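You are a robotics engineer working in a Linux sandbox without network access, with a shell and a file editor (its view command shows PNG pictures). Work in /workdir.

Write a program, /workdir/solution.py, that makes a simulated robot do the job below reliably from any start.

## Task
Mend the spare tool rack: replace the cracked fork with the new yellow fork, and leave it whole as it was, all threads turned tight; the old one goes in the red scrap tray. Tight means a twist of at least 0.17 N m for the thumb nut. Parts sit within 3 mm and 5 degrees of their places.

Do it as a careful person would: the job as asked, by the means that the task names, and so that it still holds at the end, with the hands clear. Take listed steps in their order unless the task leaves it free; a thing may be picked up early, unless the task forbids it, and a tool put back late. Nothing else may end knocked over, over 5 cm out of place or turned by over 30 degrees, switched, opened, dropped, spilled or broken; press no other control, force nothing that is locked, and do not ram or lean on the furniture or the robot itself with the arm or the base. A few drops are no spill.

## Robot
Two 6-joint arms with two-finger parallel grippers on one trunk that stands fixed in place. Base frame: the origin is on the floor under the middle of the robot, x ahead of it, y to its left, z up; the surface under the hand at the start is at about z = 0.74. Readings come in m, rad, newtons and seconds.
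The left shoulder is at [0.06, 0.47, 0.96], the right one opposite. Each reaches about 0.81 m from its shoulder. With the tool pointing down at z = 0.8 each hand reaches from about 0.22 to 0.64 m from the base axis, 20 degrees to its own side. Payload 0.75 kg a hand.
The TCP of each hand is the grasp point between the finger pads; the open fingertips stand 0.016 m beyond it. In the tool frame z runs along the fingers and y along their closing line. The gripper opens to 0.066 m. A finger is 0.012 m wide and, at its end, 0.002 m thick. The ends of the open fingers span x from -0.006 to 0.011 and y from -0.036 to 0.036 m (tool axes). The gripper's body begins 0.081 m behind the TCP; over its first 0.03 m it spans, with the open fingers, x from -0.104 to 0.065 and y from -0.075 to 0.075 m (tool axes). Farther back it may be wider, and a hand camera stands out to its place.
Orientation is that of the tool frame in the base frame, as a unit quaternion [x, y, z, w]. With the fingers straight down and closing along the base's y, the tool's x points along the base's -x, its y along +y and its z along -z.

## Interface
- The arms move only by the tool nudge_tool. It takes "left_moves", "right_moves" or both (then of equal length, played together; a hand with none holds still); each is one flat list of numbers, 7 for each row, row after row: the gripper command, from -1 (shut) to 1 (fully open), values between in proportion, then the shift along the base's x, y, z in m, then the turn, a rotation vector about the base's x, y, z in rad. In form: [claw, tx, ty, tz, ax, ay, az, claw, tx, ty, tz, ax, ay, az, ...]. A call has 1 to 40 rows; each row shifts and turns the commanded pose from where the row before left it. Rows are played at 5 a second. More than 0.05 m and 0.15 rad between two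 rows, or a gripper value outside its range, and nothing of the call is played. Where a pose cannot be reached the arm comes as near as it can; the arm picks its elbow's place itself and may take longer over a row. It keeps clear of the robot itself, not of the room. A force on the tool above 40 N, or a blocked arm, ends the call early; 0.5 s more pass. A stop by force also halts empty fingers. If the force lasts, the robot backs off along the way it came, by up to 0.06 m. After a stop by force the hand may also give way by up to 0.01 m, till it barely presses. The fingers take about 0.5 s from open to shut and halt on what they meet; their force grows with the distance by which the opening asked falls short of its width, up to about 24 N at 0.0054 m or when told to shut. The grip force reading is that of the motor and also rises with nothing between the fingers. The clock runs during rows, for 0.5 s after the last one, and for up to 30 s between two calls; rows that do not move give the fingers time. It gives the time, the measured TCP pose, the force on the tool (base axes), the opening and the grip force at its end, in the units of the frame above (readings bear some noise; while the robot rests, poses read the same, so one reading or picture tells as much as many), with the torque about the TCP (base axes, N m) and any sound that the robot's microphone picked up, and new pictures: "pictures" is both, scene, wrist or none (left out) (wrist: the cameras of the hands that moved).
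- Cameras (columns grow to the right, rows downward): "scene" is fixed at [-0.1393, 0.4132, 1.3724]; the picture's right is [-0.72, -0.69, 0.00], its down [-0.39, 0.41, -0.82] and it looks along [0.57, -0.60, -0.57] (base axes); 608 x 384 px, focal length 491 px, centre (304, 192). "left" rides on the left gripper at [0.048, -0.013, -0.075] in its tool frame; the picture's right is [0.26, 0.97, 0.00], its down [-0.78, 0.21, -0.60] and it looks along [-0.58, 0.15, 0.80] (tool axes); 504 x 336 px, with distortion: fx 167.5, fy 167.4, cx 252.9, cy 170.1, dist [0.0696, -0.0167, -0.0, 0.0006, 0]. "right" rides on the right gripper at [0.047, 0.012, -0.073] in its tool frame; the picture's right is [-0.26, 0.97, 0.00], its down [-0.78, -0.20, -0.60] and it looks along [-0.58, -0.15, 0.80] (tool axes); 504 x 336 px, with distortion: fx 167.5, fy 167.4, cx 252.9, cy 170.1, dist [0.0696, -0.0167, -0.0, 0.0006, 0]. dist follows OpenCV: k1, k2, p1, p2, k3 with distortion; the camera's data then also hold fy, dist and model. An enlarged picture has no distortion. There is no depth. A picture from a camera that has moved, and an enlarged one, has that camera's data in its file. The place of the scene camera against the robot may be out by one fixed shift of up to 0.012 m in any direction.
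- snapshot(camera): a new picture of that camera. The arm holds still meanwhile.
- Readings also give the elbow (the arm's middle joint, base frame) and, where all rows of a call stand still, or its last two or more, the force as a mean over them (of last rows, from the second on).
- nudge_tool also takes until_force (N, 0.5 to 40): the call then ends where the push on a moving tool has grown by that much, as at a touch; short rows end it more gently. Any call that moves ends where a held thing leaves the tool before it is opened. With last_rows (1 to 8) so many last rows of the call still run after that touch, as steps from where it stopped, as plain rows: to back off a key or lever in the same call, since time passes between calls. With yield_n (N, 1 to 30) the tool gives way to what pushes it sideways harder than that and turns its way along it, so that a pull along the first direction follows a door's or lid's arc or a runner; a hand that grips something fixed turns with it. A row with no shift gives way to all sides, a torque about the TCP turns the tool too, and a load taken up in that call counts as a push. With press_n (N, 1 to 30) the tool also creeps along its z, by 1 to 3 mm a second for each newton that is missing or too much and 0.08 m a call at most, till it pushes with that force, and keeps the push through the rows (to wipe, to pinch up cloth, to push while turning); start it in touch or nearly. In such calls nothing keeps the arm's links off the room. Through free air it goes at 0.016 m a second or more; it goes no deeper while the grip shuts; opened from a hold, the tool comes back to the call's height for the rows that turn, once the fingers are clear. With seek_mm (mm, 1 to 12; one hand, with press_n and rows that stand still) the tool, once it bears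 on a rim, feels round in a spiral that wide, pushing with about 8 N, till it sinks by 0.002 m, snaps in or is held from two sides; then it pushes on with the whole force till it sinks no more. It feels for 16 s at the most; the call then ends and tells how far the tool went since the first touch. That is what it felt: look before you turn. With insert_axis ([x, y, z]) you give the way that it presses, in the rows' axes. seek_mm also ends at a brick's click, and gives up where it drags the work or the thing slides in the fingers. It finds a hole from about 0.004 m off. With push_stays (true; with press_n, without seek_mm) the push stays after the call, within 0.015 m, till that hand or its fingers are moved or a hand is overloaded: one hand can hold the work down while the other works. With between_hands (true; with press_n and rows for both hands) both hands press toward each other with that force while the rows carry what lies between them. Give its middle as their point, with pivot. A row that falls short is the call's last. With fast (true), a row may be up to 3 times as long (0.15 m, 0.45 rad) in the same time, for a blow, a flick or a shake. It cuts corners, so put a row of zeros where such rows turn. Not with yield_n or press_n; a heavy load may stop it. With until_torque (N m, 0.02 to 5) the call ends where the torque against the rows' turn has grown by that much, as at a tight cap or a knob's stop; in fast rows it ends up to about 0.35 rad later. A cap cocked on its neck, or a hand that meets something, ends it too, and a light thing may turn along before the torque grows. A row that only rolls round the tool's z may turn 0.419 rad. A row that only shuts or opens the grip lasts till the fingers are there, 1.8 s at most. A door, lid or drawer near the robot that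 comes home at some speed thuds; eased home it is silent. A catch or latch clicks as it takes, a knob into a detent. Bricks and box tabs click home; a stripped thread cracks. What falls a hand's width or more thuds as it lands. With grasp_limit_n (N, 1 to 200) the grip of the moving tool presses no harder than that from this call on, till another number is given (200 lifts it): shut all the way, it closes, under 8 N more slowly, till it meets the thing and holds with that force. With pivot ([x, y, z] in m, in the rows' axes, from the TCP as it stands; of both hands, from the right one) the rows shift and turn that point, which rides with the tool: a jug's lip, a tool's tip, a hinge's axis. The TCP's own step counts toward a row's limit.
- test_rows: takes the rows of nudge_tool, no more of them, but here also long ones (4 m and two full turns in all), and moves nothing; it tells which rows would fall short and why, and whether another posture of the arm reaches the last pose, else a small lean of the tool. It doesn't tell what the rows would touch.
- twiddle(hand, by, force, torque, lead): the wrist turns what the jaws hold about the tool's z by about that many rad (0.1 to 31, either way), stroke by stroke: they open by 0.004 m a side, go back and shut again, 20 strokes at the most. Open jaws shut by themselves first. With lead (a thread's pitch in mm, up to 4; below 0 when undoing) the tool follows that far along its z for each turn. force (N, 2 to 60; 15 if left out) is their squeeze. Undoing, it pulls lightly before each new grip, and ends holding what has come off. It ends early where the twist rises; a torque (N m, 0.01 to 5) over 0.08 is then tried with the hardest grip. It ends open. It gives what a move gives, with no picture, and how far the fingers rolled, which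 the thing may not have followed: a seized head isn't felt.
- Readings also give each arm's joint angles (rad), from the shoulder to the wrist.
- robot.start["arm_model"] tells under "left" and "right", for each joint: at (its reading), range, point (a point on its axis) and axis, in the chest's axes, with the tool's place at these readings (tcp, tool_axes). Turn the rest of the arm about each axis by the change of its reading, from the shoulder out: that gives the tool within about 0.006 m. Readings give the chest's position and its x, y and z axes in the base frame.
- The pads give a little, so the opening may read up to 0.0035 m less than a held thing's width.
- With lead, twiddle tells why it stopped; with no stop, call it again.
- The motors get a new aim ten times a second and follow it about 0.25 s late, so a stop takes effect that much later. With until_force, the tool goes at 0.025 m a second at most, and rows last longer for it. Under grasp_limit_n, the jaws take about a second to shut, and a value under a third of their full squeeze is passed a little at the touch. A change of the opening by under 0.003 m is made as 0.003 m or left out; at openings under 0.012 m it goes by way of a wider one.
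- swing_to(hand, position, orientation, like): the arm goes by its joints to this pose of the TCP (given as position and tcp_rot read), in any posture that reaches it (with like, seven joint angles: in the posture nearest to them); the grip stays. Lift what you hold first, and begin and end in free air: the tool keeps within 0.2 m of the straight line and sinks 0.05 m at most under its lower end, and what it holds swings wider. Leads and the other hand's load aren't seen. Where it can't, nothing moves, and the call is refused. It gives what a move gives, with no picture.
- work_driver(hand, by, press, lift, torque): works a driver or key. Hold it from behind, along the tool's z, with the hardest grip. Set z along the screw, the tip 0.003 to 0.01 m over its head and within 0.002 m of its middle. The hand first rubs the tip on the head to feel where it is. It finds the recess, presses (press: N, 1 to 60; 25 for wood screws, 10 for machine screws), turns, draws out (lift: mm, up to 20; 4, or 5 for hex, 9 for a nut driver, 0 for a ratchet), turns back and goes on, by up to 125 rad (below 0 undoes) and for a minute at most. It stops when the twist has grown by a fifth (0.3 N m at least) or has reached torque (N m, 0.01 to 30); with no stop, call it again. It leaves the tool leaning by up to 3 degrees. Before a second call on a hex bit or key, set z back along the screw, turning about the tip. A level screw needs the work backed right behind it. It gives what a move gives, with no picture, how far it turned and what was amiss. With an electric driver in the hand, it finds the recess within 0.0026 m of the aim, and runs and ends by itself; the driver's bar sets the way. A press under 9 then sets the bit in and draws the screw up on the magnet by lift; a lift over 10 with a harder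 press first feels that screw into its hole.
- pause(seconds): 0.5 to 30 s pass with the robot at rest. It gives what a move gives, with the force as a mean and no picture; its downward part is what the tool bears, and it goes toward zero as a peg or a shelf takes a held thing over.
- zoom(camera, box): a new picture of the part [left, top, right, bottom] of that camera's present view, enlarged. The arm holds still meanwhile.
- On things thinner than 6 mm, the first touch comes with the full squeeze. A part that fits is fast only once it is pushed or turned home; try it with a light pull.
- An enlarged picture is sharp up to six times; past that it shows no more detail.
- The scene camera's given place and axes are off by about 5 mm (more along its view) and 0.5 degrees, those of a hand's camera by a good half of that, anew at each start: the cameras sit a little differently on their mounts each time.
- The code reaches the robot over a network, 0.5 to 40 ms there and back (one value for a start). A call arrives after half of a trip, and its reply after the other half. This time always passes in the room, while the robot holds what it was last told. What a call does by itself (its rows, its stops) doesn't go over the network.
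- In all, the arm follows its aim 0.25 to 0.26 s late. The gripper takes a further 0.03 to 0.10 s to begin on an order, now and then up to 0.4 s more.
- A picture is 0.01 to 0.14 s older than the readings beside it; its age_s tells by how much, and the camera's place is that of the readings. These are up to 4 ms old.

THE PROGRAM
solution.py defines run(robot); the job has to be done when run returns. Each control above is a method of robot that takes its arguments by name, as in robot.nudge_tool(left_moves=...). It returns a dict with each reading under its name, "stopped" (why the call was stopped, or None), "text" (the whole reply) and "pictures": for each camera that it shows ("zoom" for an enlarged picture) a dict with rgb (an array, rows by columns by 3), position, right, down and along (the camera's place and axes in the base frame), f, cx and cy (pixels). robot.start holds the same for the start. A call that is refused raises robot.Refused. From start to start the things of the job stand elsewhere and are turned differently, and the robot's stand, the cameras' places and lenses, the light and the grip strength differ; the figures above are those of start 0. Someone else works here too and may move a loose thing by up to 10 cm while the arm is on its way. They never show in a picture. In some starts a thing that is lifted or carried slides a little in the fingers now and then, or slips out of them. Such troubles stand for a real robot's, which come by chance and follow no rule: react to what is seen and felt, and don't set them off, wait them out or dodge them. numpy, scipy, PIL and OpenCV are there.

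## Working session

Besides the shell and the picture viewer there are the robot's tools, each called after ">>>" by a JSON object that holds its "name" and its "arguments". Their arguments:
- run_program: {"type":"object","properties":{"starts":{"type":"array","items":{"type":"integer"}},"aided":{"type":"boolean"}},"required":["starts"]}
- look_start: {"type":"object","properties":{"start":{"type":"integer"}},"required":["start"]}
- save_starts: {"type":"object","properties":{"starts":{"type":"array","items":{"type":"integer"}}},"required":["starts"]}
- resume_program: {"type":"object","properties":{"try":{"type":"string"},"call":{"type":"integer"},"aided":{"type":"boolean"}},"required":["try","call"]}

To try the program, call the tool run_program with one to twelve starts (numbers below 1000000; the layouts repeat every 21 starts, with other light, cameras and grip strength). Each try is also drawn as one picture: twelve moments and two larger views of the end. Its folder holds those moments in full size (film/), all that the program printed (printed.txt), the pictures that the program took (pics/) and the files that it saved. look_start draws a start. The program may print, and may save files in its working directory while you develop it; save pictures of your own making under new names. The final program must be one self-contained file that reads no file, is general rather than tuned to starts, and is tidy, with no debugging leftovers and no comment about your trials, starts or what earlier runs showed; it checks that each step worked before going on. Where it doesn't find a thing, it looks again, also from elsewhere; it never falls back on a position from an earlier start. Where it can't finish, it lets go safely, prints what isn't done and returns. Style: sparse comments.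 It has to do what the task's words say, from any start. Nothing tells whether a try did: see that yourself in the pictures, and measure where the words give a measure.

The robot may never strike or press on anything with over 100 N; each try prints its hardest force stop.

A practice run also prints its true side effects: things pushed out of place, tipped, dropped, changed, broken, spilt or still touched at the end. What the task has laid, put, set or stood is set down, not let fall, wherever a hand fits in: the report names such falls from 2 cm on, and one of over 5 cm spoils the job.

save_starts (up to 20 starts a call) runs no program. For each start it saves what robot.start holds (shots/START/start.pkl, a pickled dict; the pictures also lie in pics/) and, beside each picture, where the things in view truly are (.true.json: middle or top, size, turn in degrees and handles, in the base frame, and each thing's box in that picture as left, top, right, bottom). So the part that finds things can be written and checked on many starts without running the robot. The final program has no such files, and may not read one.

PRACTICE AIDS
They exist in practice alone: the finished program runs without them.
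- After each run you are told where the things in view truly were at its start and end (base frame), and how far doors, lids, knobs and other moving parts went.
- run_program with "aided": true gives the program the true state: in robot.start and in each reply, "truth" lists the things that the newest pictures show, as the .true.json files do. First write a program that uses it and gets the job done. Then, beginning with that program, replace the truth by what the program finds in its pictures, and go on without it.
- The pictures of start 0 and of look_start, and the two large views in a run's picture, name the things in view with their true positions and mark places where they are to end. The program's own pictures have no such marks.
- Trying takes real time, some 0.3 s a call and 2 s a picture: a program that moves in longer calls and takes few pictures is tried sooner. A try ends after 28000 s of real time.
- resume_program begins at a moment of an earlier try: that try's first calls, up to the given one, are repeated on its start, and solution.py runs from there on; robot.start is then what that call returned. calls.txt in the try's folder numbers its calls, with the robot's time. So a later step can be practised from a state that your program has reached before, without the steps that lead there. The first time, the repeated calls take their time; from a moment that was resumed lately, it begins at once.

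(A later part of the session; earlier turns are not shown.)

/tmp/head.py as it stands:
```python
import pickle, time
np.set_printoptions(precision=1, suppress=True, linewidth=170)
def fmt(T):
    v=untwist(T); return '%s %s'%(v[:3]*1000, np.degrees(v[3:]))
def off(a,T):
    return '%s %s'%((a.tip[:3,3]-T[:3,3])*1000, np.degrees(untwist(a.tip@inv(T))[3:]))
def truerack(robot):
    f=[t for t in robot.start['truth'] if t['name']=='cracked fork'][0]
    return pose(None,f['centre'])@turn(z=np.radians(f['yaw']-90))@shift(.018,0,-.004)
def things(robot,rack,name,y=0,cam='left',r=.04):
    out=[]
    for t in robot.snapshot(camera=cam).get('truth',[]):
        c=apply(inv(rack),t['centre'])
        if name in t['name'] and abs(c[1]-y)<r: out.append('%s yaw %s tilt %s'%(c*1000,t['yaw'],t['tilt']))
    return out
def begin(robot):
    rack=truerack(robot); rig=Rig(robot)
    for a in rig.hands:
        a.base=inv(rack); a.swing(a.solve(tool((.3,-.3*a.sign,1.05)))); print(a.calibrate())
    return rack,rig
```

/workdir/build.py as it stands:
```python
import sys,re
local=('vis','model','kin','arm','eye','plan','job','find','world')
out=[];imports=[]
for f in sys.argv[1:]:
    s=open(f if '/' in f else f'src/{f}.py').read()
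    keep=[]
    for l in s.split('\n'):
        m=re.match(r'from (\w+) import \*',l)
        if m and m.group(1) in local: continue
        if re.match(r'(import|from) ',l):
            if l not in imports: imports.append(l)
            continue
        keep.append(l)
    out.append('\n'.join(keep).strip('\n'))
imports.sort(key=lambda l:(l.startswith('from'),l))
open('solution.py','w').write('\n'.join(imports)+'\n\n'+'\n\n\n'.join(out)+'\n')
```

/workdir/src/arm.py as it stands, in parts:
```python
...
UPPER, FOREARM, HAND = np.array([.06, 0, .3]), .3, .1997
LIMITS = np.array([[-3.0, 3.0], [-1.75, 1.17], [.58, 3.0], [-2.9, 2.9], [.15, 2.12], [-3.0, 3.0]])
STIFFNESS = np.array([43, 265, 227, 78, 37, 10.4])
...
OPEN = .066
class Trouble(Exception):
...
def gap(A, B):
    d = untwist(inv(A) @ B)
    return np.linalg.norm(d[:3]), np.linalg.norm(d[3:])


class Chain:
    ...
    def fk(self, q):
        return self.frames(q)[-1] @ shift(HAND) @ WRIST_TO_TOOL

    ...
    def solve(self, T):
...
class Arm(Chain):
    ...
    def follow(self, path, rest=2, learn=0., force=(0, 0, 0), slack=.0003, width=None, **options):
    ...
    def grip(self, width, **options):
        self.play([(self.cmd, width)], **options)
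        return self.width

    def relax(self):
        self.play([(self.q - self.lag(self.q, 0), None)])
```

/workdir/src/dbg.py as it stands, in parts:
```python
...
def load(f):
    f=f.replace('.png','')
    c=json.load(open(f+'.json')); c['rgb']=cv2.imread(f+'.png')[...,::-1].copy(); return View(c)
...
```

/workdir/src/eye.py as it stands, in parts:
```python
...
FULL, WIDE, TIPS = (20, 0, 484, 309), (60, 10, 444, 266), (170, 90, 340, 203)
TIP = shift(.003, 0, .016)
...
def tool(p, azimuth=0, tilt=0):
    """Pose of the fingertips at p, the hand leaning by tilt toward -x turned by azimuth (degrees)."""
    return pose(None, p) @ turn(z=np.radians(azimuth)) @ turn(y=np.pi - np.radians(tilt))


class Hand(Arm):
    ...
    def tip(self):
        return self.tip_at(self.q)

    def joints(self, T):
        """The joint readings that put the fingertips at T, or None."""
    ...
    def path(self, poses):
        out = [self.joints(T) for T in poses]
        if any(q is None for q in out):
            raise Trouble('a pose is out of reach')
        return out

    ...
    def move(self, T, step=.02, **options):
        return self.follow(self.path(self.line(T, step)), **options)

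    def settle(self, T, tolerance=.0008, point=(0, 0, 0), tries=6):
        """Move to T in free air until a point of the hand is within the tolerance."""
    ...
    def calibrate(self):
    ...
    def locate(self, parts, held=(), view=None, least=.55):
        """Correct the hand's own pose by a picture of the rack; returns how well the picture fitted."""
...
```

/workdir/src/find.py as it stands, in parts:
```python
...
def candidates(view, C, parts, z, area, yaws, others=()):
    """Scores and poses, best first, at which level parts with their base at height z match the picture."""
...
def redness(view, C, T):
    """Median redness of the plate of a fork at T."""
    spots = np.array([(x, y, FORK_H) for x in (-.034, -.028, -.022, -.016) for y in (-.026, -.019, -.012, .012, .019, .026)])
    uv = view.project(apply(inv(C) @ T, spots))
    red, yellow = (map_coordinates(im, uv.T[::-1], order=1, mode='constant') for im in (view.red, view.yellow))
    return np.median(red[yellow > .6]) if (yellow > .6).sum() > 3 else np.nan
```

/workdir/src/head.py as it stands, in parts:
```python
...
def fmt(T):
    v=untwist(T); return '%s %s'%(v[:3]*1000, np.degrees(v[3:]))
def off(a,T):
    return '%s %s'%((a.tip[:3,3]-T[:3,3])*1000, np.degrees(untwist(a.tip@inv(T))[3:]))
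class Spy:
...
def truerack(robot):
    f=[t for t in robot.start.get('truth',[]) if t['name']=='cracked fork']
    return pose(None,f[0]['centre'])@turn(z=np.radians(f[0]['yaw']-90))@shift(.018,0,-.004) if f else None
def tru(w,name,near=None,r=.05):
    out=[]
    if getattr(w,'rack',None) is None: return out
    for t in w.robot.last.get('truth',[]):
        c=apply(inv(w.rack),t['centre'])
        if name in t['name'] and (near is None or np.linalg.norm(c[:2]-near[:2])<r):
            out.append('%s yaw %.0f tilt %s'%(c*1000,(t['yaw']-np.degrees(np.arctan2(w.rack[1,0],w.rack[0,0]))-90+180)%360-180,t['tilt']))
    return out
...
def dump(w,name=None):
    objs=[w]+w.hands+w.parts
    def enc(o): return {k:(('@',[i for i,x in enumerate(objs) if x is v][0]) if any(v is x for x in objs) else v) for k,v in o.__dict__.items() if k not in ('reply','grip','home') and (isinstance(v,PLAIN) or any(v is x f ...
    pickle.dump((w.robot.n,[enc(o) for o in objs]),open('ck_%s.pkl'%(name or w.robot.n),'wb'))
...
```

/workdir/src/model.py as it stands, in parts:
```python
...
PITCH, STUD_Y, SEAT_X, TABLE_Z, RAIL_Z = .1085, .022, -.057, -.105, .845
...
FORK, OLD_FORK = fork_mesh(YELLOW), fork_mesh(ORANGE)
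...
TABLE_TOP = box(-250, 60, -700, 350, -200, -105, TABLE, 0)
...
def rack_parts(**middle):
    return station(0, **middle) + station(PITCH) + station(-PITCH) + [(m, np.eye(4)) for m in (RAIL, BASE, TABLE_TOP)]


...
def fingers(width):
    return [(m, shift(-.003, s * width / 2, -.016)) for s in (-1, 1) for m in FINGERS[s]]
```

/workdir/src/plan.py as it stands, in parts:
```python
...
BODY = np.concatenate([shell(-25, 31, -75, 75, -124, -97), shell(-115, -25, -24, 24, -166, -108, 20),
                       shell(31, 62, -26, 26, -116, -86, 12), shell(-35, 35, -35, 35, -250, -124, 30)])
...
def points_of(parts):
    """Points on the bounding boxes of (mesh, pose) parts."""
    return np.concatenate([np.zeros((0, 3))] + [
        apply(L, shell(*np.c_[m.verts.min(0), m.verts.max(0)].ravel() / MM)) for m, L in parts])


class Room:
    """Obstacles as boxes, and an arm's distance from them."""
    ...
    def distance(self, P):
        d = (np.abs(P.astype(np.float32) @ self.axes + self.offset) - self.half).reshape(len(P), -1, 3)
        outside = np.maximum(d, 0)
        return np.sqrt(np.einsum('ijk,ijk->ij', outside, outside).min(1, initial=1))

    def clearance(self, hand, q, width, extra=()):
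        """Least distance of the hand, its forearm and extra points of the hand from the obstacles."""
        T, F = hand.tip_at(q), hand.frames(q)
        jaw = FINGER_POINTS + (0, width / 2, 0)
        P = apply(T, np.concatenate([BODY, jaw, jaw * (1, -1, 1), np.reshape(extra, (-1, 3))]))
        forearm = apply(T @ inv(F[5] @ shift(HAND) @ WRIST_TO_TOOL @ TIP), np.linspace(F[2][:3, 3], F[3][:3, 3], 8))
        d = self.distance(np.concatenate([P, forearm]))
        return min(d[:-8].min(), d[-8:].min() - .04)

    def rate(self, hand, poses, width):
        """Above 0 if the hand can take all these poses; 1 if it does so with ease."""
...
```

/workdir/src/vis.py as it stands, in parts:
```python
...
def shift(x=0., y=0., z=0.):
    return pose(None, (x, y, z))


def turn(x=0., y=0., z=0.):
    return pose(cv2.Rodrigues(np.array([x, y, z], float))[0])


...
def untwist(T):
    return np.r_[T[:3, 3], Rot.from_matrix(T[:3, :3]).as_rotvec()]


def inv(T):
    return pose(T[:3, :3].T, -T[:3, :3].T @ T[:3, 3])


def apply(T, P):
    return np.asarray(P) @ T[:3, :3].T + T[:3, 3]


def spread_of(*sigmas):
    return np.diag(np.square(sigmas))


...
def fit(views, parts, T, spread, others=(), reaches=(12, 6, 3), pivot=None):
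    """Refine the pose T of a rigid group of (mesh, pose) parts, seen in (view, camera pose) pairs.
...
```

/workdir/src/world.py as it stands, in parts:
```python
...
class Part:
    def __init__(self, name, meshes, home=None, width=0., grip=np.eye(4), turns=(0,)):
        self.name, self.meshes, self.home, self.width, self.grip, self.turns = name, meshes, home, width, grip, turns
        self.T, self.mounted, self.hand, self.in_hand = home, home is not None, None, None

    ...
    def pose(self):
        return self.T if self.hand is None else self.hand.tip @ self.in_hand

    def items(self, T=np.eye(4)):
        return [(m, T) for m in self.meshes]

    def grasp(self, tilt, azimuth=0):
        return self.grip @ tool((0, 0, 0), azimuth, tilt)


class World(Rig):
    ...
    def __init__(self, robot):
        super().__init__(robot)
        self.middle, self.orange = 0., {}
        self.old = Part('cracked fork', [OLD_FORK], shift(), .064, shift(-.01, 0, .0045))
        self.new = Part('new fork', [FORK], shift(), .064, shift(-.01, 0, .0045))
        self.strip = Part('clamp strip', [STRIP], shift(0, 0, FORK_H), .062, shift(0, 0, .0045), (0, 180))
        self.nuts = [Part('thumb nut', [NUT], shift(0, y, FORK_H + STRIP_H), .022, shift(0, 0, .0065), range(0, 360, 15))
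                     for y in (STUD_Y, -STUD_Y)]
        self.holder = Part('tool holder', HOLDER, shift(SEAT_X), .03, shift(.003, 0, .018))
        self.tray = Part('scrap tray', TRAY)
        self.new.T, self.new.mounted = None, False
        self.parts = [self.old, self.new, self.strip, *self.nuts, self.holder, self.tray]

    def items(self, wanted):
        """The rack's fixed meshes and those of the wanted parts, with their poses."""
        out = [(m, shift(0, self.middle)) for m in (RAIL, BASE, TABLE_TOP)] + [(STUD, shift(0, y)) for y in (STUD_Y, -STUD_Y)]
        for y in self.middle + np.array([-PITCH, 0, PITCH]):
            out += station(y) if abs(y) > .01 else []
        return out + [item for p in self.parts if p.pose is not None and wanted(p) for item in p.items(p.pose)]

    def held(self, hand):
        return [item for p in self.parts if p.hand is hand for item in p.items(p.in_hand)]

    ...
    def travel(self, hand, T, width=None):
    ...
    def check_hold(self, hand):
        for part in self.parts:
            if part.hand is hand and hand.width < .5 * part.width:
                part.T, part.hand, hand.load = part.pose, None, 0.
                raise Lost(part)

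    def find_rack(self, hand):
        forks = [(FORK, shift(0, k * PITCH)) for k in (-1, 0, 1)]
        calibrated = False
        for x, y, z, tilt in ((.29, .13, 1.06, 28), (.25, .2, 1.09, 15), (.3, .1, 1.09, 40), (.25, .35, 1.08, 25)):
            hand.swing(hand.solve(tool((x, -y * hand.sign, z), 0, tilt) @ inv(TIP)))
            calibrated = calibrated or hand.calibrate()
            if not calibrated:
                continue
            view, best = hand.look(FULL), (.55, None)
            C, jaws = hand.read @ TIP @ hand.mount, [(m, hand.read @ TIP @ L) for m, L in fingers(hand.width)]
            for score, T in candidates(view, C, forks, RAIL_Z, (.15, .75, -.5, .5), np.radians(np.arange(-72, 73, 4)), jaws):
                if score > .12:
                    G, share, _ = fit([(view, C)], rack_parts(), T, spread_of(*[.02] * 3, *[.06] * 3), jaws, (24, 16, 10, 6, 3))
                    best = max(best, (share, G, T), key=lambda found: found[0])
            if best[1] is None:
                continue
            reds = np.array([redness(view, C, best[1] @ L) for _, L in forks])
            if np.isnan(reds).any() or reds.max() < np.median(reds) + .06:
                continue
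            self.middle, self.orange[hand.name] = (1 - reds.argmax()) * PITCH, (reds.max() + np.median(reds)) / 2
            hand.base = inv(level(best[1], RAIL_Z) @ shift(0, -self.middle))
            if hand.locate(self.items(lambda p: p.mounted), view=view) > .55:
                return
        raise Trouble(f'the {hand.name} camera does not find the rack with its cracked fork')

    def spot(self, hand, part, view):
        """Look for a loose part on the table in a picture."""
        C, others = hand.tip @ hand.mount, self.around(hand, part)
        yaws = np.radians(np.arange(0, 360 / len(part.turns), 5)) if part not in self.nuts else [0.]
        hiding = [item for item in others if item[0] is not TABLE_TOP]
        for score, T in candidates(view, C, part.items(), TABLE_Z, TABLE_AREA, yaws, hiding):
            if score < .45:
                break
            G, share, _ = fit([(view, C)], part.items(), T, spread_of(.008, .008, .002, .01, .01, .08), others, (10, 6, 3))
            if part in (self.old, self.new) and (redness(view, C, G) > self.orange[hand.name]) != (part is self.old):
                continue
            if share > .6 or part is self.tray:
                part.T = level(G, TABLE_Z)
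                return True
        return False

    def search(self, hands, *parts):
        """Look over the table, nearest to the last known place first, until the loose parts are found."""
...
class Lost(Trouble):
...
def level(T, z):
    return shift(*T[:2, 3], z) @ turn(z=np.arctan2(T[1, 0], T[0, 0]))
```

View /workdir/pics/a.png

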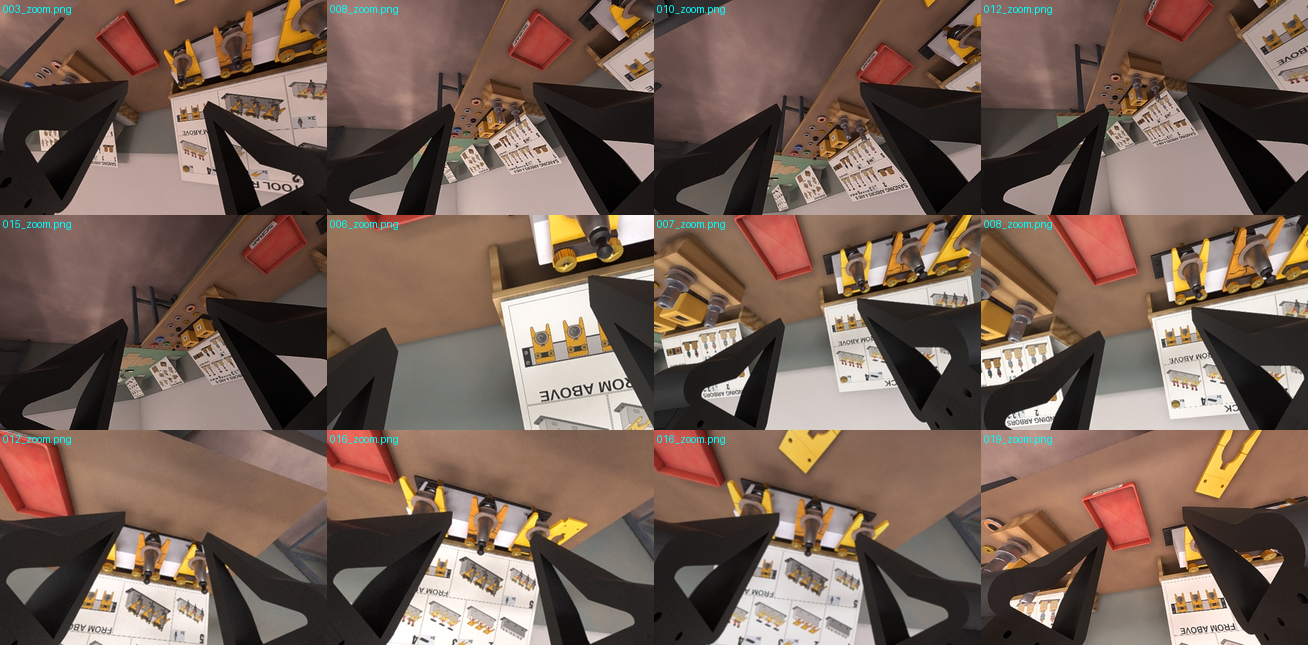

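```bash
cd /workdir; python3 - <<'E'
s=open('src/world.py').read()
a=s.index("    def find_rack(self, hand):"); b=s.index("    def spot(self")
s=s[:a]+'''    def find_rack(self, hand):
        forks = [(FORK, shift(0, k * PITCH)) for k in (-1, 0, 1)]
        side, other = -hand.sign, self.other(hand)
        if other.name in self.orange:
            poses = [inv(other.base) @ tool((x, self.middle + side * y, z), 15 * hand.sign, tilt)
                     for x, y, z, tilt in ((-.18, .05, .18, 30), (-.22, .1, .17, 40), (-.17, .12, .2, 20), (-.26, .03, .15, 50))]
        else:
            poses = [tool((x, side * y, z), 0, tilt) for x, y, z, tilt in
                     ((.29, .13, 1.06, 28), (.25, .25, 1.09, 20), (.3, 0, 1.06, 35), (.24, .13, 1.1, 15), (.3, .35, 1.08, 35))]
        calibrated = False
        for q in [hand.solve(T @ inv(TIP)) for T in poses]:
            if q[2] < LIMITS[2, 0]:
                continue
            hand.swing(q)
            calibrated = calibrated or hand.calibrate()
            if not calibrated:
                continue
            view, best = hand.look(FULL), (.55, None)
            C, jaws = hand.read @ TIP @ hand.mount, [(m, hand.read @ TIP @ L) for m, L in fingers(hand.width)]
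            for score, T in candidates(view, C, forks, RAIL_Z, (.15, .75, -.5, .5), np.radians(np.arange(-72, 73, 4)), jaws):
                if score > .12:
                    G, share, _ = fit([(view, C)], rack_parts(), T, spread_of(*[.02] * 3, *[.06] * 3), jaws, (24, 16, 10, 6, 3))
                    best = max(best, (share, G), key=lambda found: found[0])
            if best[1] is None:
                continue
            reds = np.array([redness(view, C, best[1] @ L) for _, L in forks])
            if np.isnan(reds).any() or reds.max() < np.median(reds) + .06:
                continue
            self.middle = (1 - reds.argmax()) * PITCH
            hand.base = inv(level(best[1], RAIL_Z) @ shift(0, -self.middle))
            if hand.locate(self.items(lambda p: p.mounted), view=view) > .55:
                self.orange[hand.name] = (reds.max() + np.median(reds)) / 2
                return
        raise Trouble(f'the {hand.name} camera does not find the rack with its cracked fork')

'''+s[b:]
s=s.replace("""    def __init__(self, name, meshes, home=None, width=0., grip=np.eye(4), turns=(0,)):
        self.name, self.meshes, self.home, self.width, self.grip, self.turns = name, meshes, home, width, grip, turns
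""","""    def __init__(self, name, meshes, home=None, width=0., grip=(0, 0, 0), depth=0., turns=(0,)):
        self.name, self.meshes, self.home, self.width = name, meshes, home, width
        self.grip, self.depth, self.turns = shift(*grip), depth, turns
        self.height, self.opening = max(m.verts[:, 2].max() for m in meshes), min(width + .012, OPEN)
""")
s=s.replace("return self.grip @ tool((0, 0, 0), azimuth, tilt)","return self.grip @ tool((0, 0, 0), azimuth, tilt) @ shift(z=self.depth)")
s=s.replace(".064, shift(-.01, 0, .0045))",".064, (-.01, 0, .0045))").replace(".062, shift(0, 0, .0045), (0, 180))",".062, (0, 0, .0045), 0, (0, 180))")
s=s.replace(".022, shift(0, 0, .0065), range(0, 360, 15))",".022, (0, 0, .009), .003, range(0, 360, 15))").replace(".03, shift(.003, 0, .018))",".03, (0, 0, .021), .004)")
s=s.replace("""        self.parts = [self.old""","""        self.parts = [self.old""")
s=s.replace("""    def find_rack(self""","""    def stand_by(self, hand):
        hand.swing(hand.solve(tool((.26, -.36 * hand.sign, 1.08), 0, 10)))

    def find_rack(self""")
open('src/world.py','w').write(s)
E
cat > src/job.py <<'E'
from world import *

STUD_TOP, THREAD_TOP = .031, .024
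STROKE_CAP, SIDE_TILT = 180, 5
LOOSE, IN_HAND = spread_of(.005, .005, .003, .015, .015, .06), spread_of(.003, .001, .003, .03, .1, .03)


def raised(T, height):
    return shift(z=height) @ T


class Job(World):
    def assign_hands(self):
        left, right = [np.linalg.norm(apply(h.base, h.shoulder)[:2]) for h in self.hands]
        self.worker = self.hands[0] if left < right - .04 else self.hands[1]
        self.helper = self.other(self.worker)

    def ease(self, hand, part, T, grasp, room=None):
        room = room or self.room(hand, part, alone=True)
        return room.rate(hand, [T @ grasp, raised(T @ grasp, .04)], part.opening)

    def station_room(self, hand, *skip):
        return self.room(hand, self.old, self.new, self.strip, self.holder, *skip, alone=True)

    def lean(self, part):
        """The least tilt at which the working hand serves the part's place on the rack with ease."""
        room, G = self.station_room(self.worker, *self.nuts), part.home @ part.grip
        score, tilt = max((self.ease(self.worker, part, part.home, part.grasp(t), room), -t) for t in range(12, 42, 2))
        if not score:
            raise Trouble(f'the place of the {part.name} is out of reach')
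        return -tilt

    def best_grasp(self, part, T, options):
        rooms = {hand: self.room(hand, part, alone=True) for hand, _ in options}
        best = 0., None, None
        for hand, grasp in options:
            best = max(best, (self.ease(hand, part, T, grasp, rooms[hand]), hand, grasp), key=lambda b: b[0])
            if best[0] >= 1:
                break
        return best

    def any_grasps(self, part):
        return [(hand, part.grasp(tilt, turn)) for tilt in (12, 0, 24, -12, 34, -24) for turn in {*part.turns, 180}
                for hand in (self.worker, self.helper) if not self.held(hand)]

    def free_place(self, part, hand, grasp, options=()):
        """A clear place on the table for a part in this grasp, where one of the options can take it again."""
        things = Room([item for item in self.items(lambda p: p is not part and p.hand is None) if item[0] is not TABLE_TOP])
        room, outline = self.room(hand, part), points_of(part.items()) * (1, 1, 0)
        centre = (outline.min(0) + outline.max(0)) / 2
        wish = np.array([-.16, -.08 * self.worker.sign])
        places = [(x, y + self.middle, a) for x in np.arange(-.21, 0, .02) for y in np.arange(-.2, .32, .02)
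                  for a in range(-180, 180, 20)]
        heading = np.degrees(np.arctan2(-grasp[1, 1], grasp[0, 1])) + 90
        places.sort(key=lambda p: np.linalg.norm(p[:2] - wish) + .001 * abs((p[2] - heading - 20 * hand.sign + 180) % 360 - 180))
        best, tried = (0., None), 0
        for x, y, a in places:
            T = shift(x, y, TABLE_Z) @ turn(z=np.radians(a)) @ shift(*-centre)
            P = apply(T, outline)
            if P[:, 0].min() < -.225 or P[:, 1].max() > .32 + self.middle:
                continue
            if min(things.distance(P).min(), things.distance(P + (0, 0, .105)).min() + .015) < .028:
                continue
            score = self.ease(hand, part, T, grasp, room)
            if score > best[0] and options:
                score = min(score, self.best_grasp(part, T, options)[0])
            best, tried = max(best, (score, T), key=lambda b: b[0]), tried + 1
            if best[0] >= 1 - tried / 1500:
                break
        if not best[0]:
            raise Trouble(f'there is no free place for the {part.name}')
        return best[1]

    def sight(self, hand, part):
        """Bring the hand's and the part's poses into agreement with a picture."""
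        if part.mounted:
            if not (self.look(hand) or self.look(hand)):
                raise Trouble(f'the {hand.name} camera has lost the rack')
            return
        T, share = self.measure(hand, part, LOOSE)
        if share < .6:
            if not self.spot(hand, part, hand.look(FULL)):
                raise Lost(part)
            return
        part.T = T

    def inspect(self, part):
        """Measure anew how a part lies in the fingers."""
        T, share = self.measure(part.hand, part, IN_HAND, .008, (16, 8, 4, 3))
        if share > .5:
            part.in_hand = inv(part.hand.tip) @ T
        return share > .5

    def make_way(self, hand):
        other = self.other(hand)
        if not self.held(other) and abs(other.read[1, 3]) < .3:
            self.travel(other, other.base @ tool((.26, -.36 * other.sign, 1.06), 0, 10))

    def take(self, hand, part, grasp):
        self.make_way(hand)
        hover = part.height + .005 - grasp[2, 3]
        for attempt in range(6):
            before = part.T
            self.travel(hand, raised(part.T @ grasp, .04), part.opening)
            self.sight(hand, part)
            if gap(before, part.T)[0] > .015 or gap(before, part.T)[1] > .15:
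                return False
            hand.settle(raised(part.T @ grasp, hover), .001)
            self.sight(hand, part)
            G = part.T @ grasp
            hand.settle(raised(G, hover), .0005)
            hand.move(G, .003, slack=.0002)
            self.note('down', hand, G, part)
            if hand.tip[2, 3] - G[2, 3] < .0035:
                hand.settle(G, .0012, tries=2)
                if abs(hand.grip(0) - part.width + .001) < .003:
                    self.attach(hand, part)
                    return True
                hand.grip(part.opening)
            hand.move(raised(hand.tip, .02), .005)
        raise Trouble(f'the fingers do not get hold of the {part.name}')

    def attach(self, hand, part):
        G = inv(hand.tip) @ part.T @ part.grip
        G[1, 3] = 0
        part.hand, part.in_hand = hand, G @ inv(part.grip)

    def lift(self, part):
        hand, start = part.hand, part.hand.tip
        goal = raised(start, STUD_TOP + .008 - part.T[2, 3] if part.mounted else .035)
        for push in (0, 3, 6):
            hand.move(goal, .003 if part.mounted else .006, force=(0, 0, push))
            self.check_hold(hand)
            self.note('lift', hand, goal, part)
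            if hand.tip[2, 3] > goal[2, 3] - .005:
                part.mounted = False
                self.inspect(part)
                self.note('held', hand, goal, part)
                return
        raise Trouble(f'the {part.name} is stuck')

    def aim(self, part, T):
        """The hand's pose that brings a held part to T, pitched as little as its reach demands."""
        for pitch in (0, -2, 2, -4, 4, -7, 7, -10, 10, -15, 15, -22, 22):
            G = T @ inv(part.in_hand) @ turn(y=np.radians(pitch))
            if all(part.hand.joints(raised(G, h)) is not None for h in (-.004, .04)):
                return G
        raise Trouble(f'the place for the {part.name} is out of reach')

    def press(self, hand, G, limit=.008):
        """Lower the hand to G and on, until it comes to rest on something."""
        hand.move(G, .004)
        for depth in np.arange(.003, limit + .003, .003):
            self.check_hold(hand)
            if hand.tip[2, 3] > G[2, 3] - depth + .0055:
                return True
            hand.move(raised(G, -depth), .002)
        return False

    def release(self, part):
        hand = part.hand
        hand.relax()
        part.T, part.hand = part.pose, None
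        hand.grip(part.opening)

    def set_down(self, part, T):
        hand = part.hand
        self.make_way(hand)
        self.travel(hand, raised(self.aim(part, T), .035))
        self.inspect(part)
        G = self.aim(part, T)
        hand.settle(raised(G, .012), .002)
        touched = self.press(hand, G, .012)
        self.note(f'set {touched}', hand, G, part)
        self.release(part)
        part.T = level(part.T, part.T[2, 3])
        hand.move(raised(hand.tip, .04), .006)
        if T[2, 3] < TABLE_Z + .001:
            self.sight(hand, part)
        self.note('lies', hand, G, part)

    def persist(self, step, *arguments):
        """Repeat a step until it says that it is done, finding again what gets lost on the way."""
        for _ in range(8):
            try:
                if step(*arguments):
                    return
            except Lost as lost:
                print(lost)
                self.recover(lost.part)
        raise Trouble(f'{step.__name__} fails time and again')

    def recover(self, part):
        free = [h for h in (self.worker, self.helper) if not self.held(h)]
        part.mounted = False
        self.search(free, part)

    def stage(self, part, options):
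        """True once the loose part lies where one of the options can take it; else moves it there."""
        if part.hand is None:
            score = self.best_grasp(part, part.T, options)[0]
            if score > .4:
                return True
            other, hand, grasp = self.best_grasp(part, part.T, self.any_grasps(part))
            if other <= score:
                if score:
                    return True
                raise Trouble(f'the {part.name} lies out of reach')
            if not self.take(hand, part, grasp):
                return False
            self.lift(part)
        self.set_down(part, self.free_place(part, part.hand, inv(part.in_hand), options))
        return False

    def fetch(self, part, options):
        if part.hand is None:
            if not self.stage(part, options):
                return False
            _, hand, grasp = self.best_grasp(part, part.T, options)
            if not self.take(hand, part, grasp):
                return False
            self.lift(part)
        return True

    def park(self, part, options=()):
        if part.hand is not None:
            self.set_down(part, self.free_place(part, part.hand, inv(part.in_hand), options))
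        return True

    def dismount(self, part):
        if part.mounted and self.take(self.worker, part, part.grasp(self.lean(part))):
            self.lift(part)
        return not part.mounted

    def plan_strokes(self, nut):
        """Tilt, middle azimuth, half swing and half roll of the widest stroke that turns this nut."""
        hand, room = self.worker, self.station_room(self.worker, nut)
        free = lambda *stroke: room.rate(hand, [self.nut_pose(nut, *stroke, z) for z in (nut.home[2, 3], STUD_TOP + .006)],
                                         nut.opening) > .5
        best = 0, None
        for tilt in range(4, 42, 3):
            azimuths = np.arange(-96, 97, 6) + 30 * hand.sign
            ok = np.flatnonzero(np.diff([0] + [free((tilt, a, 0, 0), 0) for a in azimuths] + [0])).reshape(-1, 2)
            if not len(ok):
                continue
            first, last = azimuths[max(ok, key=np.diff) - (0, 1)]
            swing = min(last - first, STROKE_CAP) / 2
            most = np.degrees(np.arcsin(min(np.sin(np.radians(SIDE_TILT)) / np.sin(np.radians(tilt)), 1)))
            for roll in min(most, STROKE_CAP / 2 - swing) * np.array([1, .5, 0]):
                plan = tilt, (first + last) / 2, swing, roll
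                if swing + roll > best[0] + 2 and all(free(plan, s) for s in (-1, -.5, .5, 1)):
                    best = swing + roll, plan
            if best[0] >= STROKE_CAP / 2 - 2:
                break
        if best[0] < 10:
            raise Trouble('a thumb nut is out of reach')
        return best[1]

    def nut_pose(self, nut, plan, phase, z=None):
        tilt, azimuth, swing, roll = plan
        z = nut.T[2, 3] if z is None else z
        return shift(*nut.home[:2, 3], z) @ nut.grasp(tilt, azimuth + phase * swing) @ turn(z=-np.radians(phase * roll))

    def sweep(self, nut, plan, start, end, width, step=8., **options):
        n = int(abs(end - start) * (plan[2] + plan[3]) / step) + 1
        poses = [self.nut_pose(nut, plan, s) for s in np.linspace(start, end, n + 1)[1:]]
        return self.worker.follow(self.worker.path(poses), width=width, rest=1, **options)

    def reach_nut(self, nut, plan):
        hand = self.worker
        G = self.nut_pose(nut, plan, 0)
        self.make_way(hand)
        self.travel(hand, self.nut_pose(nut, plan, 0, STUD_TOP + .012) @ shift(z=-.03), nut.opening)
        self.sight(hand, nut)
        hand.settle(G @ shift(z=-.018), .0015)
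        self.sight(hand, nut)
        hand.settle(G)

    def unscrew(self, nut):
        if not nut.mounted:
            return True
        hand, plan = self.worker, self.plan_strokes(nut)
        self.note(f'plan {plan}', hand, hand.tip, nut)
        self.reach_nut(nut, plan)
        turns, phase, angle = 0., 0, (plan[2] + plan[3]) / 180
        while turns < 14:
            self.sweep(nut, plan, phase, -1, nut.opening)
            hand.settle(self.nut_pose(nut, plan, -1), .0012, tries=3)
            self.note('ready', hand, self.nut_pose(nut, plan, -1), nut)
            phase = 1
            if not self.sweep(nut, plan, -1, 1, nut.width - .004) or hand.width < nut.width - .004:
                hand.grip(nut.opening)
                hand.move(hand.tip @ shift(z=-.02), .005)
                self.reach_nut(nut, plan)
                phase = 0
                turns += angle / 2
                continue
            self.note('turned', hand, self.nut_pose(nut, plan, 1), nut)
            turns += angle
            nut.T = raised(nut.home, min(turns * .001, THREAD_TOP - nut.home[2, 3]))
            if turns > 5:
                start = hand.tip
                hand.move(raised(start, .008), .004)
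                self.note('pulled', hand, start, nut)
                if hand.tip[2, 3] > start[2, 3] + .0045:
                    nut.hand, nut.in_hand = hand, inv(start) @ nut.T
                    self.lift(nut)
                    return True
                hand.move(start, .004, rest=0)
        raise Trouble('a thumb nut does not come off')

    def pull_holder(self):
        hand, holder = self.helper, self.holder
        if not holder.mounted:
            return True
        room = self.room(hand, holder, alone=True)
        options = [holder.grasp(tilt, hand.sign * a) for tilt in (45, 52, 59, 66, 73) for a in (20, 30, 10, 40)]
        score, grasp = max(((room.rate(hand, [holder.T @ g, shift(-.09) @ holder.T @ g], .045), g) for g in options),
                           key=lambda pair: pair[0])
        if not score:
            raise Trouble('the tool holder is out of reach')
        G = holder.T @ grasp
        self.make_way(hand)
        self.travel(hand, G @ shift(z=-.07), .05)
        self.sight(hand, holder)
        hand.settle(G @ shift(z=-.025), .002)
        self.sight(hand, holder)
        hand.settle(G)
        if abs(hand.grip(0) - holder.width) > .003:
            hand.grip(.05)
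            hand.move(G @ shift(z=-.06), .01)
            return False
        self.attach(hand, holder)
        G, hand.load = hand.tip, HOLDER_WEIGHT
        for force in (0, 3, 6, 10):
            hand.move(shift(-.03) @ G, .004, force=force * hand.base[:3, :3].T @ (-1, 0, 0))
            self.note(f'pull {force}', hand, G, holder)
            self.check_hold(hand)
            if hand.tip[0, 3] < G[0, 3] - .022:
                holder.mounted = False
                hand.move(shift(-.085) @ G, .006)
                self.note('out', hand, G, holder)
                return True
        raise Trouble('the tool holder does not come out')

    def park_holder(self):
        hand, holder = self.helper, self.holder
        room, outline = self.room(hand, alone=True), points_of(self.held(hand))
        for y, x, a in [(y, x, a) for y in np.arange(.4, .1, -.02) for x in (-.17, -.14, -.2) for a in (0, 30, 60, -30)]:
            T = shift(x, self.middle - hand.sign * y, .025) @ turn(z=np.radians(hand.sign * a)) @ inv(holder.in_hand)
            if T[1, 3] < .28 + self.middle and room.rate(hand, [T], hand.width) >= 1 \
                    and room.distance(apply(T, outline)).min() > .025:
                self.travel(hand, T)
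                self.note('parked', hand, T, holder)
                return True
        raise Trouble('there is no room to hold the tool holder aside')

    def rack_options(self, part):
        tilt = self.plan_strokes(part)[0] if part in self.nuts else self.lean(part)
        return [(self.worker, part.grasp(tilt, a)) for a in part.turns]

    def note(self, *arguments):
        pass


HOLDER_WEIGHT = 4.5
E
cat > /tmp/dev.py <<'E'
class Dev(Job):
    def note(self,what,hand,G,part):
        s='%3d %5.0f %-9s %s w%.1f'%(self.robot.n,self.robot.t,what,off(hand,G),hand.width*1000)
        if what.split()[0] in TRUE and getattr(self,'rack',None) is not None:
            self.robot.snapshot(camera=hand.name); c={'cracked fork':(-.018,0,.0045),'new fork':(-.018,0,.0045),'clamp strip':(0,0,.004),'thumb nut':(0,0,.007),'tool holder':(0,0,.004)}[part.name]
            P=part.pose@shift(*c); s+=' | %s | %s'%(fmt(P),tru(self,{'new fork':'yellow fork'}.get(part.name,part.name),P[:3,3],.03))
        print(s)
    def measure(self,hand,part,*a,**k):
        T,share=super().measure(hand,part,*a,**k); print('    measure',self.robot.n,part.name,'%.2f'%share,fmt(inv(part.pose@part.grip)@T@part.grip)); return T,share
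    def look(self,hand,least=.5):
        T=hand.tip; share=hand.locate(self.items(lambda p: p.mounted), self.held(hand), least=least); print('    look',self.robot.n,'%.2f'%share,off(hand,T)); return share>least
TRUE={'held','lies','pulled','out','parked','down'}
E
cat > /tmp/main.py <<'E'
def run(robot):
    w=Dev(Spy(robot)); w.rack=truerack(robot)
    for h in w.hands: w.stand_by(h)
    for h in w.hands:
        w.find_rack(h); w.stand_by(h)
    w.assign_hands()
    w.search([w.worker,w.helper],w.new,w.tray); dump(w,'found')
    w.persist(w.stage,w.new,w.rack_options(w.new)); dump(w,'staged')
    w.persist(w.pull_holder); dump(w,'pulled'); w.park_holder(); dump(w,'parked')
    for k,nut in enumerate(w.nuts):
        w.persist(w.unscrew,nut); dump(w,f'off{k}'); w.persist(w.park,nut); dump(w,f'nut{k}')
    w.persist(w.dismount,w.strip); w.persist(w.park,w.strip); dump(w,'strip')
    w.persist(w.dismount,w.old); w.persist(w.park,w.old); dump(w,'old')
E
cat > mk.sh <<'E'
python3 build.py vis model arm eye find plan world job head src/dev.py ${1:-/tmp/main.py} && python3 -c "import solution"
E
cp /tmp/dev.py src/dev.py; sh mk.sh
cat > src/mock.py <<'E'
import sys,json,pickle,time; sys.path.insert(0,'src')
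from job import *
np.set_printoptions(precision=1,suppress=True,linewidth=170)
def truth(s):
    out=[]
    for c in ('scene','left','right'): out+=json.load(open(f'shots/{s}/pics/000_{c}.true.json'))['things']
    f=[t for t in out if t['name']=='cracked fork'][0]; P=lambda f:pose(None,f['centre'])@turn(z=np.radians(f['yaw']-90))@shift(.018,0,-.004)
    n=[t for t in out if t['name']=='yellow fork' and t['centre'][2]<.8]
    return P(f),(inv(P(f))@P(n[0]) if n else None)
class R:
    def __init__(s,st): s.start=pickle.load(open(f'shots/{st}/start.pkl','rb'))
def make(s,cls=Job):
    w=cls(R(s)); rack,new=truth(s)
    for h in w.hands: h.base=inv(rack); h.q=h.solve(tool((.26,-.36*h.sign,1.08),0,10)); h.cmd=h.q.copy(); h.read=h.fk(h.q)
    w.new.T=None if new is None else level(new,TABLE_Z); w.tray.T=shift(-.097,-.283,TABLE_Z); w.assign_hands(); return w
E
cat > /tmp/t.py <<'E'
import sys; sys.path.insert(0,'src')
from mock import *
for s in (0,1,5,6,7,15,17,16):
    w=make(s); t=time.time()
    print(s,w.worker.name,w.lean(w.new),w.lean(w.strip),[np.array(w.plan_strokes(n)) for n in w.nuts],round(time.time()-t,1))
E
python3 /tmp/t.py
```

```text
0 right 36 34 [array([34. , 81. , 21. ,  4.5]), array([16. , 48. , 48. , 18.4])] 1.8
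1 left 36 34 [array([  4., -30.,  90.,   0.]), array([  4., -30.,  90.,   0.])] 0.3
5 left 36 34 [array([  4., -36.,  84.,   6.]), array([ 22., -78.,  30.,   0.])] 1.5
6 right 36 34 [array([ 4., 30., 90.,  0.]), array([ 4., 30., 90.,  0.])] 0.3
7 right 36 38 [array([37. , 72. , 12. ,  4.2]), array([28., 18., 12.,  0.])] 2.6
15 left 36 34 [array([  4., -30.,  90.,   0.]), array([ 16., -75.,  33.,   0.])] 2.4
17 right 36 34 [array([34. , 90. , 30. ,  4.5]), array([ 4., 39., 87.,  3.])] 1.7
16 left 36 34 [array([  4., -30.,  90.,   0.]), array([  4., -30.,  90.,   0.])] 0.3
```

```bash
cd /workdir; python3 - <<'E'
s=open('src/plan.py').read()
s=s.replace("""        P = apply(T, np.concatenate([BODY, jaw, jaw * (1, -1, 1), np.reshape(extra, (-1, 3))]))
""","""        P = apply(T, np.concatenate([jaw, jaw * (1, -1, 1), BODY, np.reshape(extra, (-1, 3))]))
""")
s=s.replace("""        return min(d[:-8].min(), d[-8:].min() - .04)""","""        return min(2 * d[:2 * len(jaw)].min(), d[2 * len(jaw):-8].min(), d[-8:].min() - .04)""")
open('src/plan.py','w').write(s)
E
cat > /tmp/t.py <<'E'
import sys; sys.path.insert(0,'src')
from mock import *
for s in (7,):
    w=make(s); h=w.worker
    print(w.lean(w.new),w.lean(w.strip))
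    for n in w.nuts:
        room=w.station_room(h,n)
        print('az  '+' '.join('%5d'%a for a in range(-18,115,8)))
        for t in range(16,52,4):
            row=[]
            for a in range(-18,115,8):
                T=w.nut_pose(n,(t,a,0,0),0,.02); q=h.solve(inv(h.base)@T@inv(TIP))
                row.append('  -  ' if q[2]<.45 else '%2d/%2d'%(min(q[2]*10,99),min(room.clearance(h,q,.034)*1000,99)))
            print('%3d'%t,' '.join(row))
E
python3 /tmp/t.py
```

```text
38 40
az    -18   -10    -2     6    14    22    30    38    46    54    62    70    78    86    94   102   110
 16   -     -     -     -     -     -     -     -     -     -     -     -     -     -     -     -     -  
 20   -     -     -     -     -     -     -     -     -     -     -     -     -     -     -     -     -  
 24   -     -     -     -     -     -     -    4/16  5/18  4/21   -     -     -     -     -     -     -  
 28   -     -     -     -     -    5/13  6/13  7/14  7/16  7/19  6/26  6/30  4/28   -     -     -     -  
 32   -     -     -     -    6/12  7/12  8/12  8/13  8/14  8/18  8/21  7/22  6/20  5/22   -     -     -  
 36   -     -     -    6/13  7/11  8/10  9/10  9/11 10/13 10/13  9/14  9/15  8/14  6/16   -     -     -  
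 40   -     -    5/10  7/12  8/10  9/ 9 10/ 9 10/10 11/11 11/10 10/11 10/11  9/10  7/11  6/21   -     -  
 44   -     -    6/10  8/11  9/ 9 10/ 8 11/ 8 11/ 8 12/10 11/ 5 11/ 5 11/ 7 10/ 5  8/ 7  7/14   -     -  
 48   -     -    7/ 9  9/11 10/ 8 11/ 7 12/ 5 12/ 8 12/ 6 12/ 0 12/ 0 11/ 0 10/ 0  9/ 6  7/ 7  5/ 5   -  
az    -18   -10    -2     6    14    22    30    38    46    54    62    70    78    86    94   102   110
 16   -     -     -     -     -     -    5/17  5/12  5/13  5/14  4/14   -     -     -     -     -     -  
 20   -     -     -    5/21  6/25  6/23  7/13  7/ 6  7/ 6  7/ 7  7/ 7  6/ 6  5/ 6  4/17   -     -     -  
 24   -     -    5/17  6/20  7/20  8/22  8/10  9/ 2  9/ 2  9/ 2  8/ 2  8/ 2  7/ 4  6/16  4/22   -     -  
 28   -    5/14  6/16  8/15  9/15  9/16 10/ 9 10/ 0 10/ 0 10/ 0  9/ 0  9/ 0  8/ 3  7/16  6/16   -     -  
 32   -    6/13  7/15  9/11 10/10 10/10 11/ 6 11/ 0 11/ 0 11/ 0 11/ 0 10/ 0  9/ 2  8/11  7/10  5/10   -  
 36  4/10  7/12  8/14 10/ 8 10/ 5 11/ 5 12/ 0 12/ 0 12/ 0 12/ 0 11/ 0 11/ 0 10/ 0  9/ 5  8/ 5  6/ 5   -  
 40  5/ 9  7/11  9/13 10/ 8 11/ 0 12/ 0 12/ 0 13/ 0 13/ 0 13/ 0 12/ 0 12/ 0 11/ 0 10/ 0  9/ 0  7/ 3   -  
 44  6/ 8  8/10 10/13 11/ 5 12/ 1 13/ 0 13/ 0 13/ 0 13/ 0 13/ 0 13/ 0 12/ 0 12/ 0 11/ 0  9/ 0  7/ 3  5/ 7
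 48  6/ 7  9/ 9 10/13 12/ 7 13/ 0 13/ 0 14/ 0 14/ 0 14/ 0 14/ 0 14/ 0 13/ 0 12/ 0 11/ 0 10/ 0  8/ 0  5/ 7
```

```bash
cd /workdir; python3 - <<'E'
s=open('src/arm.py').read()
s=s.replace("[.58, 3.0]","[.5, 3.0]")
open('src/arm.py','w').write(s)
s=open('src/job.py').read()
s=s.replace("""        room, G = self.station_room(self.worker, *self.nuts), part.home @ part.grip
        score, tilt = max((self.ease(self.worker, part, part.home, part.grasp(t), room), -t) for t in range(12, 42, 2))
""","""        room = self.station_room(self.worker, *self.nuts)
        score, tilt = max((min(self.ease(self.worker, part, part.home, part.grasp(t), room), .6), -t) for t in range(12, 44, 2))
""")
s=s.replace("nut.opening) > .5","nut.opening) > .35").replace("for tilt in range(4, 42, 3):","for tilt in range(4, 38, 2):")
s=s.replace("for z in (nut.home[2, 3], STUD_TOP + .006)]","for z in (nut.home[2, 3], STUD_TOP + .003)]")
open('src/job.py','w').write(s)
E
cat > /tmp/t.py <<'E'
import sys; sys.path.insert(0,'src')
from mock import *
for s in (0,1,5,7,15,17,16):
    w=make(s); t=time.time()
    print(s,w.worker.name,w.lean(w.new),w.lean(w.strip),[np.array(w.plan_strokes(n)) for n in w.nuts],round(time.time()-t,1))
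for s in range(20):
    w=make(s); t=time.time()
    if w.new.T is None: print(s,'unseen'); continue
    o=w.rack_options(w.new); a=w.best_grasp(w.new,w.new.T,o); b=w.best_grasp(w.new,w.new.T,w.any_grasps(w.new))
    txt=''
    if a[0]<.4 and b[0]>0:
        try: T=w.free_place(w.new,b[1],b[2],o); txt=untwist(T)[[0,1,5]]*[1000,1000,57.3]
        except Trouble as e: txt=e
    print(s,w.worker.name,untwist(w.new.T)[[0,1,5]]*[1000,1000,57.3],'%.2f %.2f'%(a[0],b[0]),b[1] and b[1].name,txt,round(time.time()-t,1))
E
python3 /tmp/t.py
```

```text
0 right 20 22 [array([34., 51., 57.,  9.]), array([14. , 48. , 54. , 21.1])] 3.3
1 left 12 12 [array([  4., -30.,  90.,   0.]), array([  4., -30.,  90.,   0.])] 0.3
5 left 12 12 [array([  4., -30.,  90.,   0.]), array([ 14. , -39. ,  63. ,  21.1])] 2.3
7 right 32 36 [array([36. , 45. , 39. ,  8.5]), array([20. , 27. ,  9. , 14.8])] 2.4
15 left 12 12 [array([  4., -30.,  90.,   0.]), array([ 14. , -48. ,  66. ,  21.1])] 1.8
17 right 12 12 [array([24. , 48. , 72. , 12.4]), array([ 4., 30., 90.,  0.])] 1.8
16 left 12 12 [array([  4., -30.,  90.,   0.]), array([  4., -30.,  90.,   0.])] 0.3
0 right [-110.4   87.4  -36. ] 0.00 0.00 None  0.1
1 left [-107.6  205.4 -126. ] 1.00 1.00 left  0.1
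2 left [ 72. 284.   0.] 0.50 0.50 left  0.1
3 right [-150.    79.9    3. ] 0.45 1.00 left  0.1
4 right [-97.1 263.1  -6. ] 0.00 1.00 left there is no free place for the new fork 1.7
5 left [-127.3  -47.7  -29. ] 0.00 0.84 left [-163.5  143.2  -80. ] 0.3
6 right [-155.9  209.8 -116. ] 0.00 1.00 left [-176.5  196.8  100. ] 1.8
7 right [-149.5  188.9  118. ] 0.00 1.00 left there is no free place for the new fork 2.2
8 right [-106.2  -45.2    9. ] 0.00 1.00 right there is no free place for the new fork 1.1
9 right [-96.4 183.8  41. ] 0.00 0.00 None  0.1
10 left [-124.8  -47.9  -26. ] 0.00 1.00 left [-163.5  143.2  -80. ] 0.4
11 right [-106.4  260.3   65. ] 0.00 1.00 left there is no free place for the new fork 1.9
12 right [-52.4 280.6  36. ] 0.00 1.00 left there is no free place for the new fork 1.7
13 right [  2.4 289.   42. ] 0.00 1.00 left there is no free place for the new fork 1.7
14 left [-140.2  179.9  154. ] 0.00 0.06 left [-114.9  232.8   20. ] 0.4
15 left [-138.5   21.6 -166. ] 0.00 1.00 left [-176.5  216.8  100. ] 0.4
16 left [-161.8  -72.2 -100. ] 0.00 0.00 None  0.1
17 right [-141.6  169.   -42. ] 0.00 0.72 left there is no free place for the new fork 1.8
18 right [-133.8   46.4 -131. ] 0.00 0.00 None  0.1
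19 left [ -10.  263. -180.] 0.74 1.00 left  0.1
```

```bash
cd /workdir; cat > /tmp/t.py <<'E'
import sys; sys.path.insert(0,'src')
from mock import *
def best(w,sets,up):
    out=[]
    rooms={h:w.room(h,w.new,alone=True) for h in w.hands}
    for name,pts,op,sides in sets:
        b=(0,)
        for (x,y) in pts:
            for t in (-30,-15,0,12,24,36,46):
                for az in (0,180):
                  for sd in sides:
                    for h in w.hands:
                        G=w.new.T@shift(x,y,.0045)@turn(x=np.radians(sd))@tool((0,0,0),az,t)
                        r=rooms[h].rate(h,[G,raised(G,up)],op)
                        if r>b[0]: b=(round(float(r),2),x,y,t,az,sd,h.name[0])
        out.append(b)
    return out
sets=[('full',[(x,0) for x in (.015,-.01,-.035,-.055)],.066,[0]),('far',[(-.085,0)],.066,[0]),('arm',[(-.054,.0255),(-.054,-.0255)],.028,[0]),('side',[(-.054,.0255),(-.054,-.0255)],.028,[-15,15])]
for s in (0,9,14,16,18,3):
    w=make(s); print(s,untwist(w.new.T)[[0,1,5]]*[1000,1000,57.3],best(w,sets,.03))
E
python3 /tmp/t.py; python3 - <<'E'
import json
for c in ('scene','left','right'):
    import glob
    for f in glob.glob(f'/workdir/runs/002_start20/*'): pass
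print(open('/workdir/truths.txt').read()[-400:])
E
```

```text
0 [-110.4   87.4  -36. ] [(0.95, -0.01, 0, 46, 0, 0, 'l'), (1.0, -0.085, 0, 0, 180, 0, 'l'), (1.0, -0.054, -0.0255, 12, 0, 0, 'l'), (1.0, -0.054, 0.0255, 12, 0, 15, 'l')]
9 [-96.4 183.8  41. ] [(1.0, -0.035, 0, 46, 0, 0, 'l'), (1.0, -0.085, 0, -30, 180, 0, 'l'), (1.0, -0.054, 0.0255, -30, 180, 0, 'l'), (1.0, -0.054, 0.0255, -15, 180, -15, 'l')]
14 [-140.2  179.9  154. ] [(0.36, 0.015, 0, 12, 180, 0, 'l'), (0,), (0.07, -0.054, 0.0255, 36, 180, 0, 'l'), (0.96, -0.054, -0.0255, 36, 180, 15, 'l')]
16 [-161.8  -72.2 -100. ] [(0.03, 0.015, 0, 46, 180, 0, 'r'), (0,), (1.0, -0.054, -0.0255, -30, 0, 0, 'l'), (0.45, -0.054, -0.0255, 46, 180, 15, 'l')]
18 [-133.8   46.4 -131. ] [(0.39, 0.015, 0, 36, 180, 0, 'r'), (0,), (0,), (0.87, -0.054, -0.0255, 36, 180, 15, 'l')]
3 [-150.    79.9    3. ] [(1.0, 0.015, 0, 36, 0, 0, 'l'), (1.0, -0.085, 0, 0, 180, 0, 'l'), (1.0, -0.054, 0.0255, 0, 180, 0, 'l'), (1.0, -0.054, 0.0255, 12, 180, -15, 'l')]
09, 0.869] [0.022, 0.022, 0.014] -90.0 0 [0.862, 0.876] {}
    thumb nut [0.515, 0.134, 0.869] [0.022, 0.022, 0.014] -90.0 0 [0.862, 0.876] {}
    yellow fork [0.374, 0.176, 0.744] [0.064, 0.086, 0.009] -152.0 0 [0.74, 0.749] {}
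    yellow fork [0.497, -0.106, 0.849] [0.064, 0.086, 0.009] 90.0 0 [0.845, 0.854] {}
    yellow fork [0.497, 0.111, 0.849] [0.064, 0.086, 0.009] 90.0 0 [0.845, 0.854] {}
```

>>> {"name": "save_starts", "arguments": {"starts": [20]}}

```text
shots/20: start.pkl, pics/000_scene.true.json, pics/000_right.true.json, pics/000_left.true.json
```

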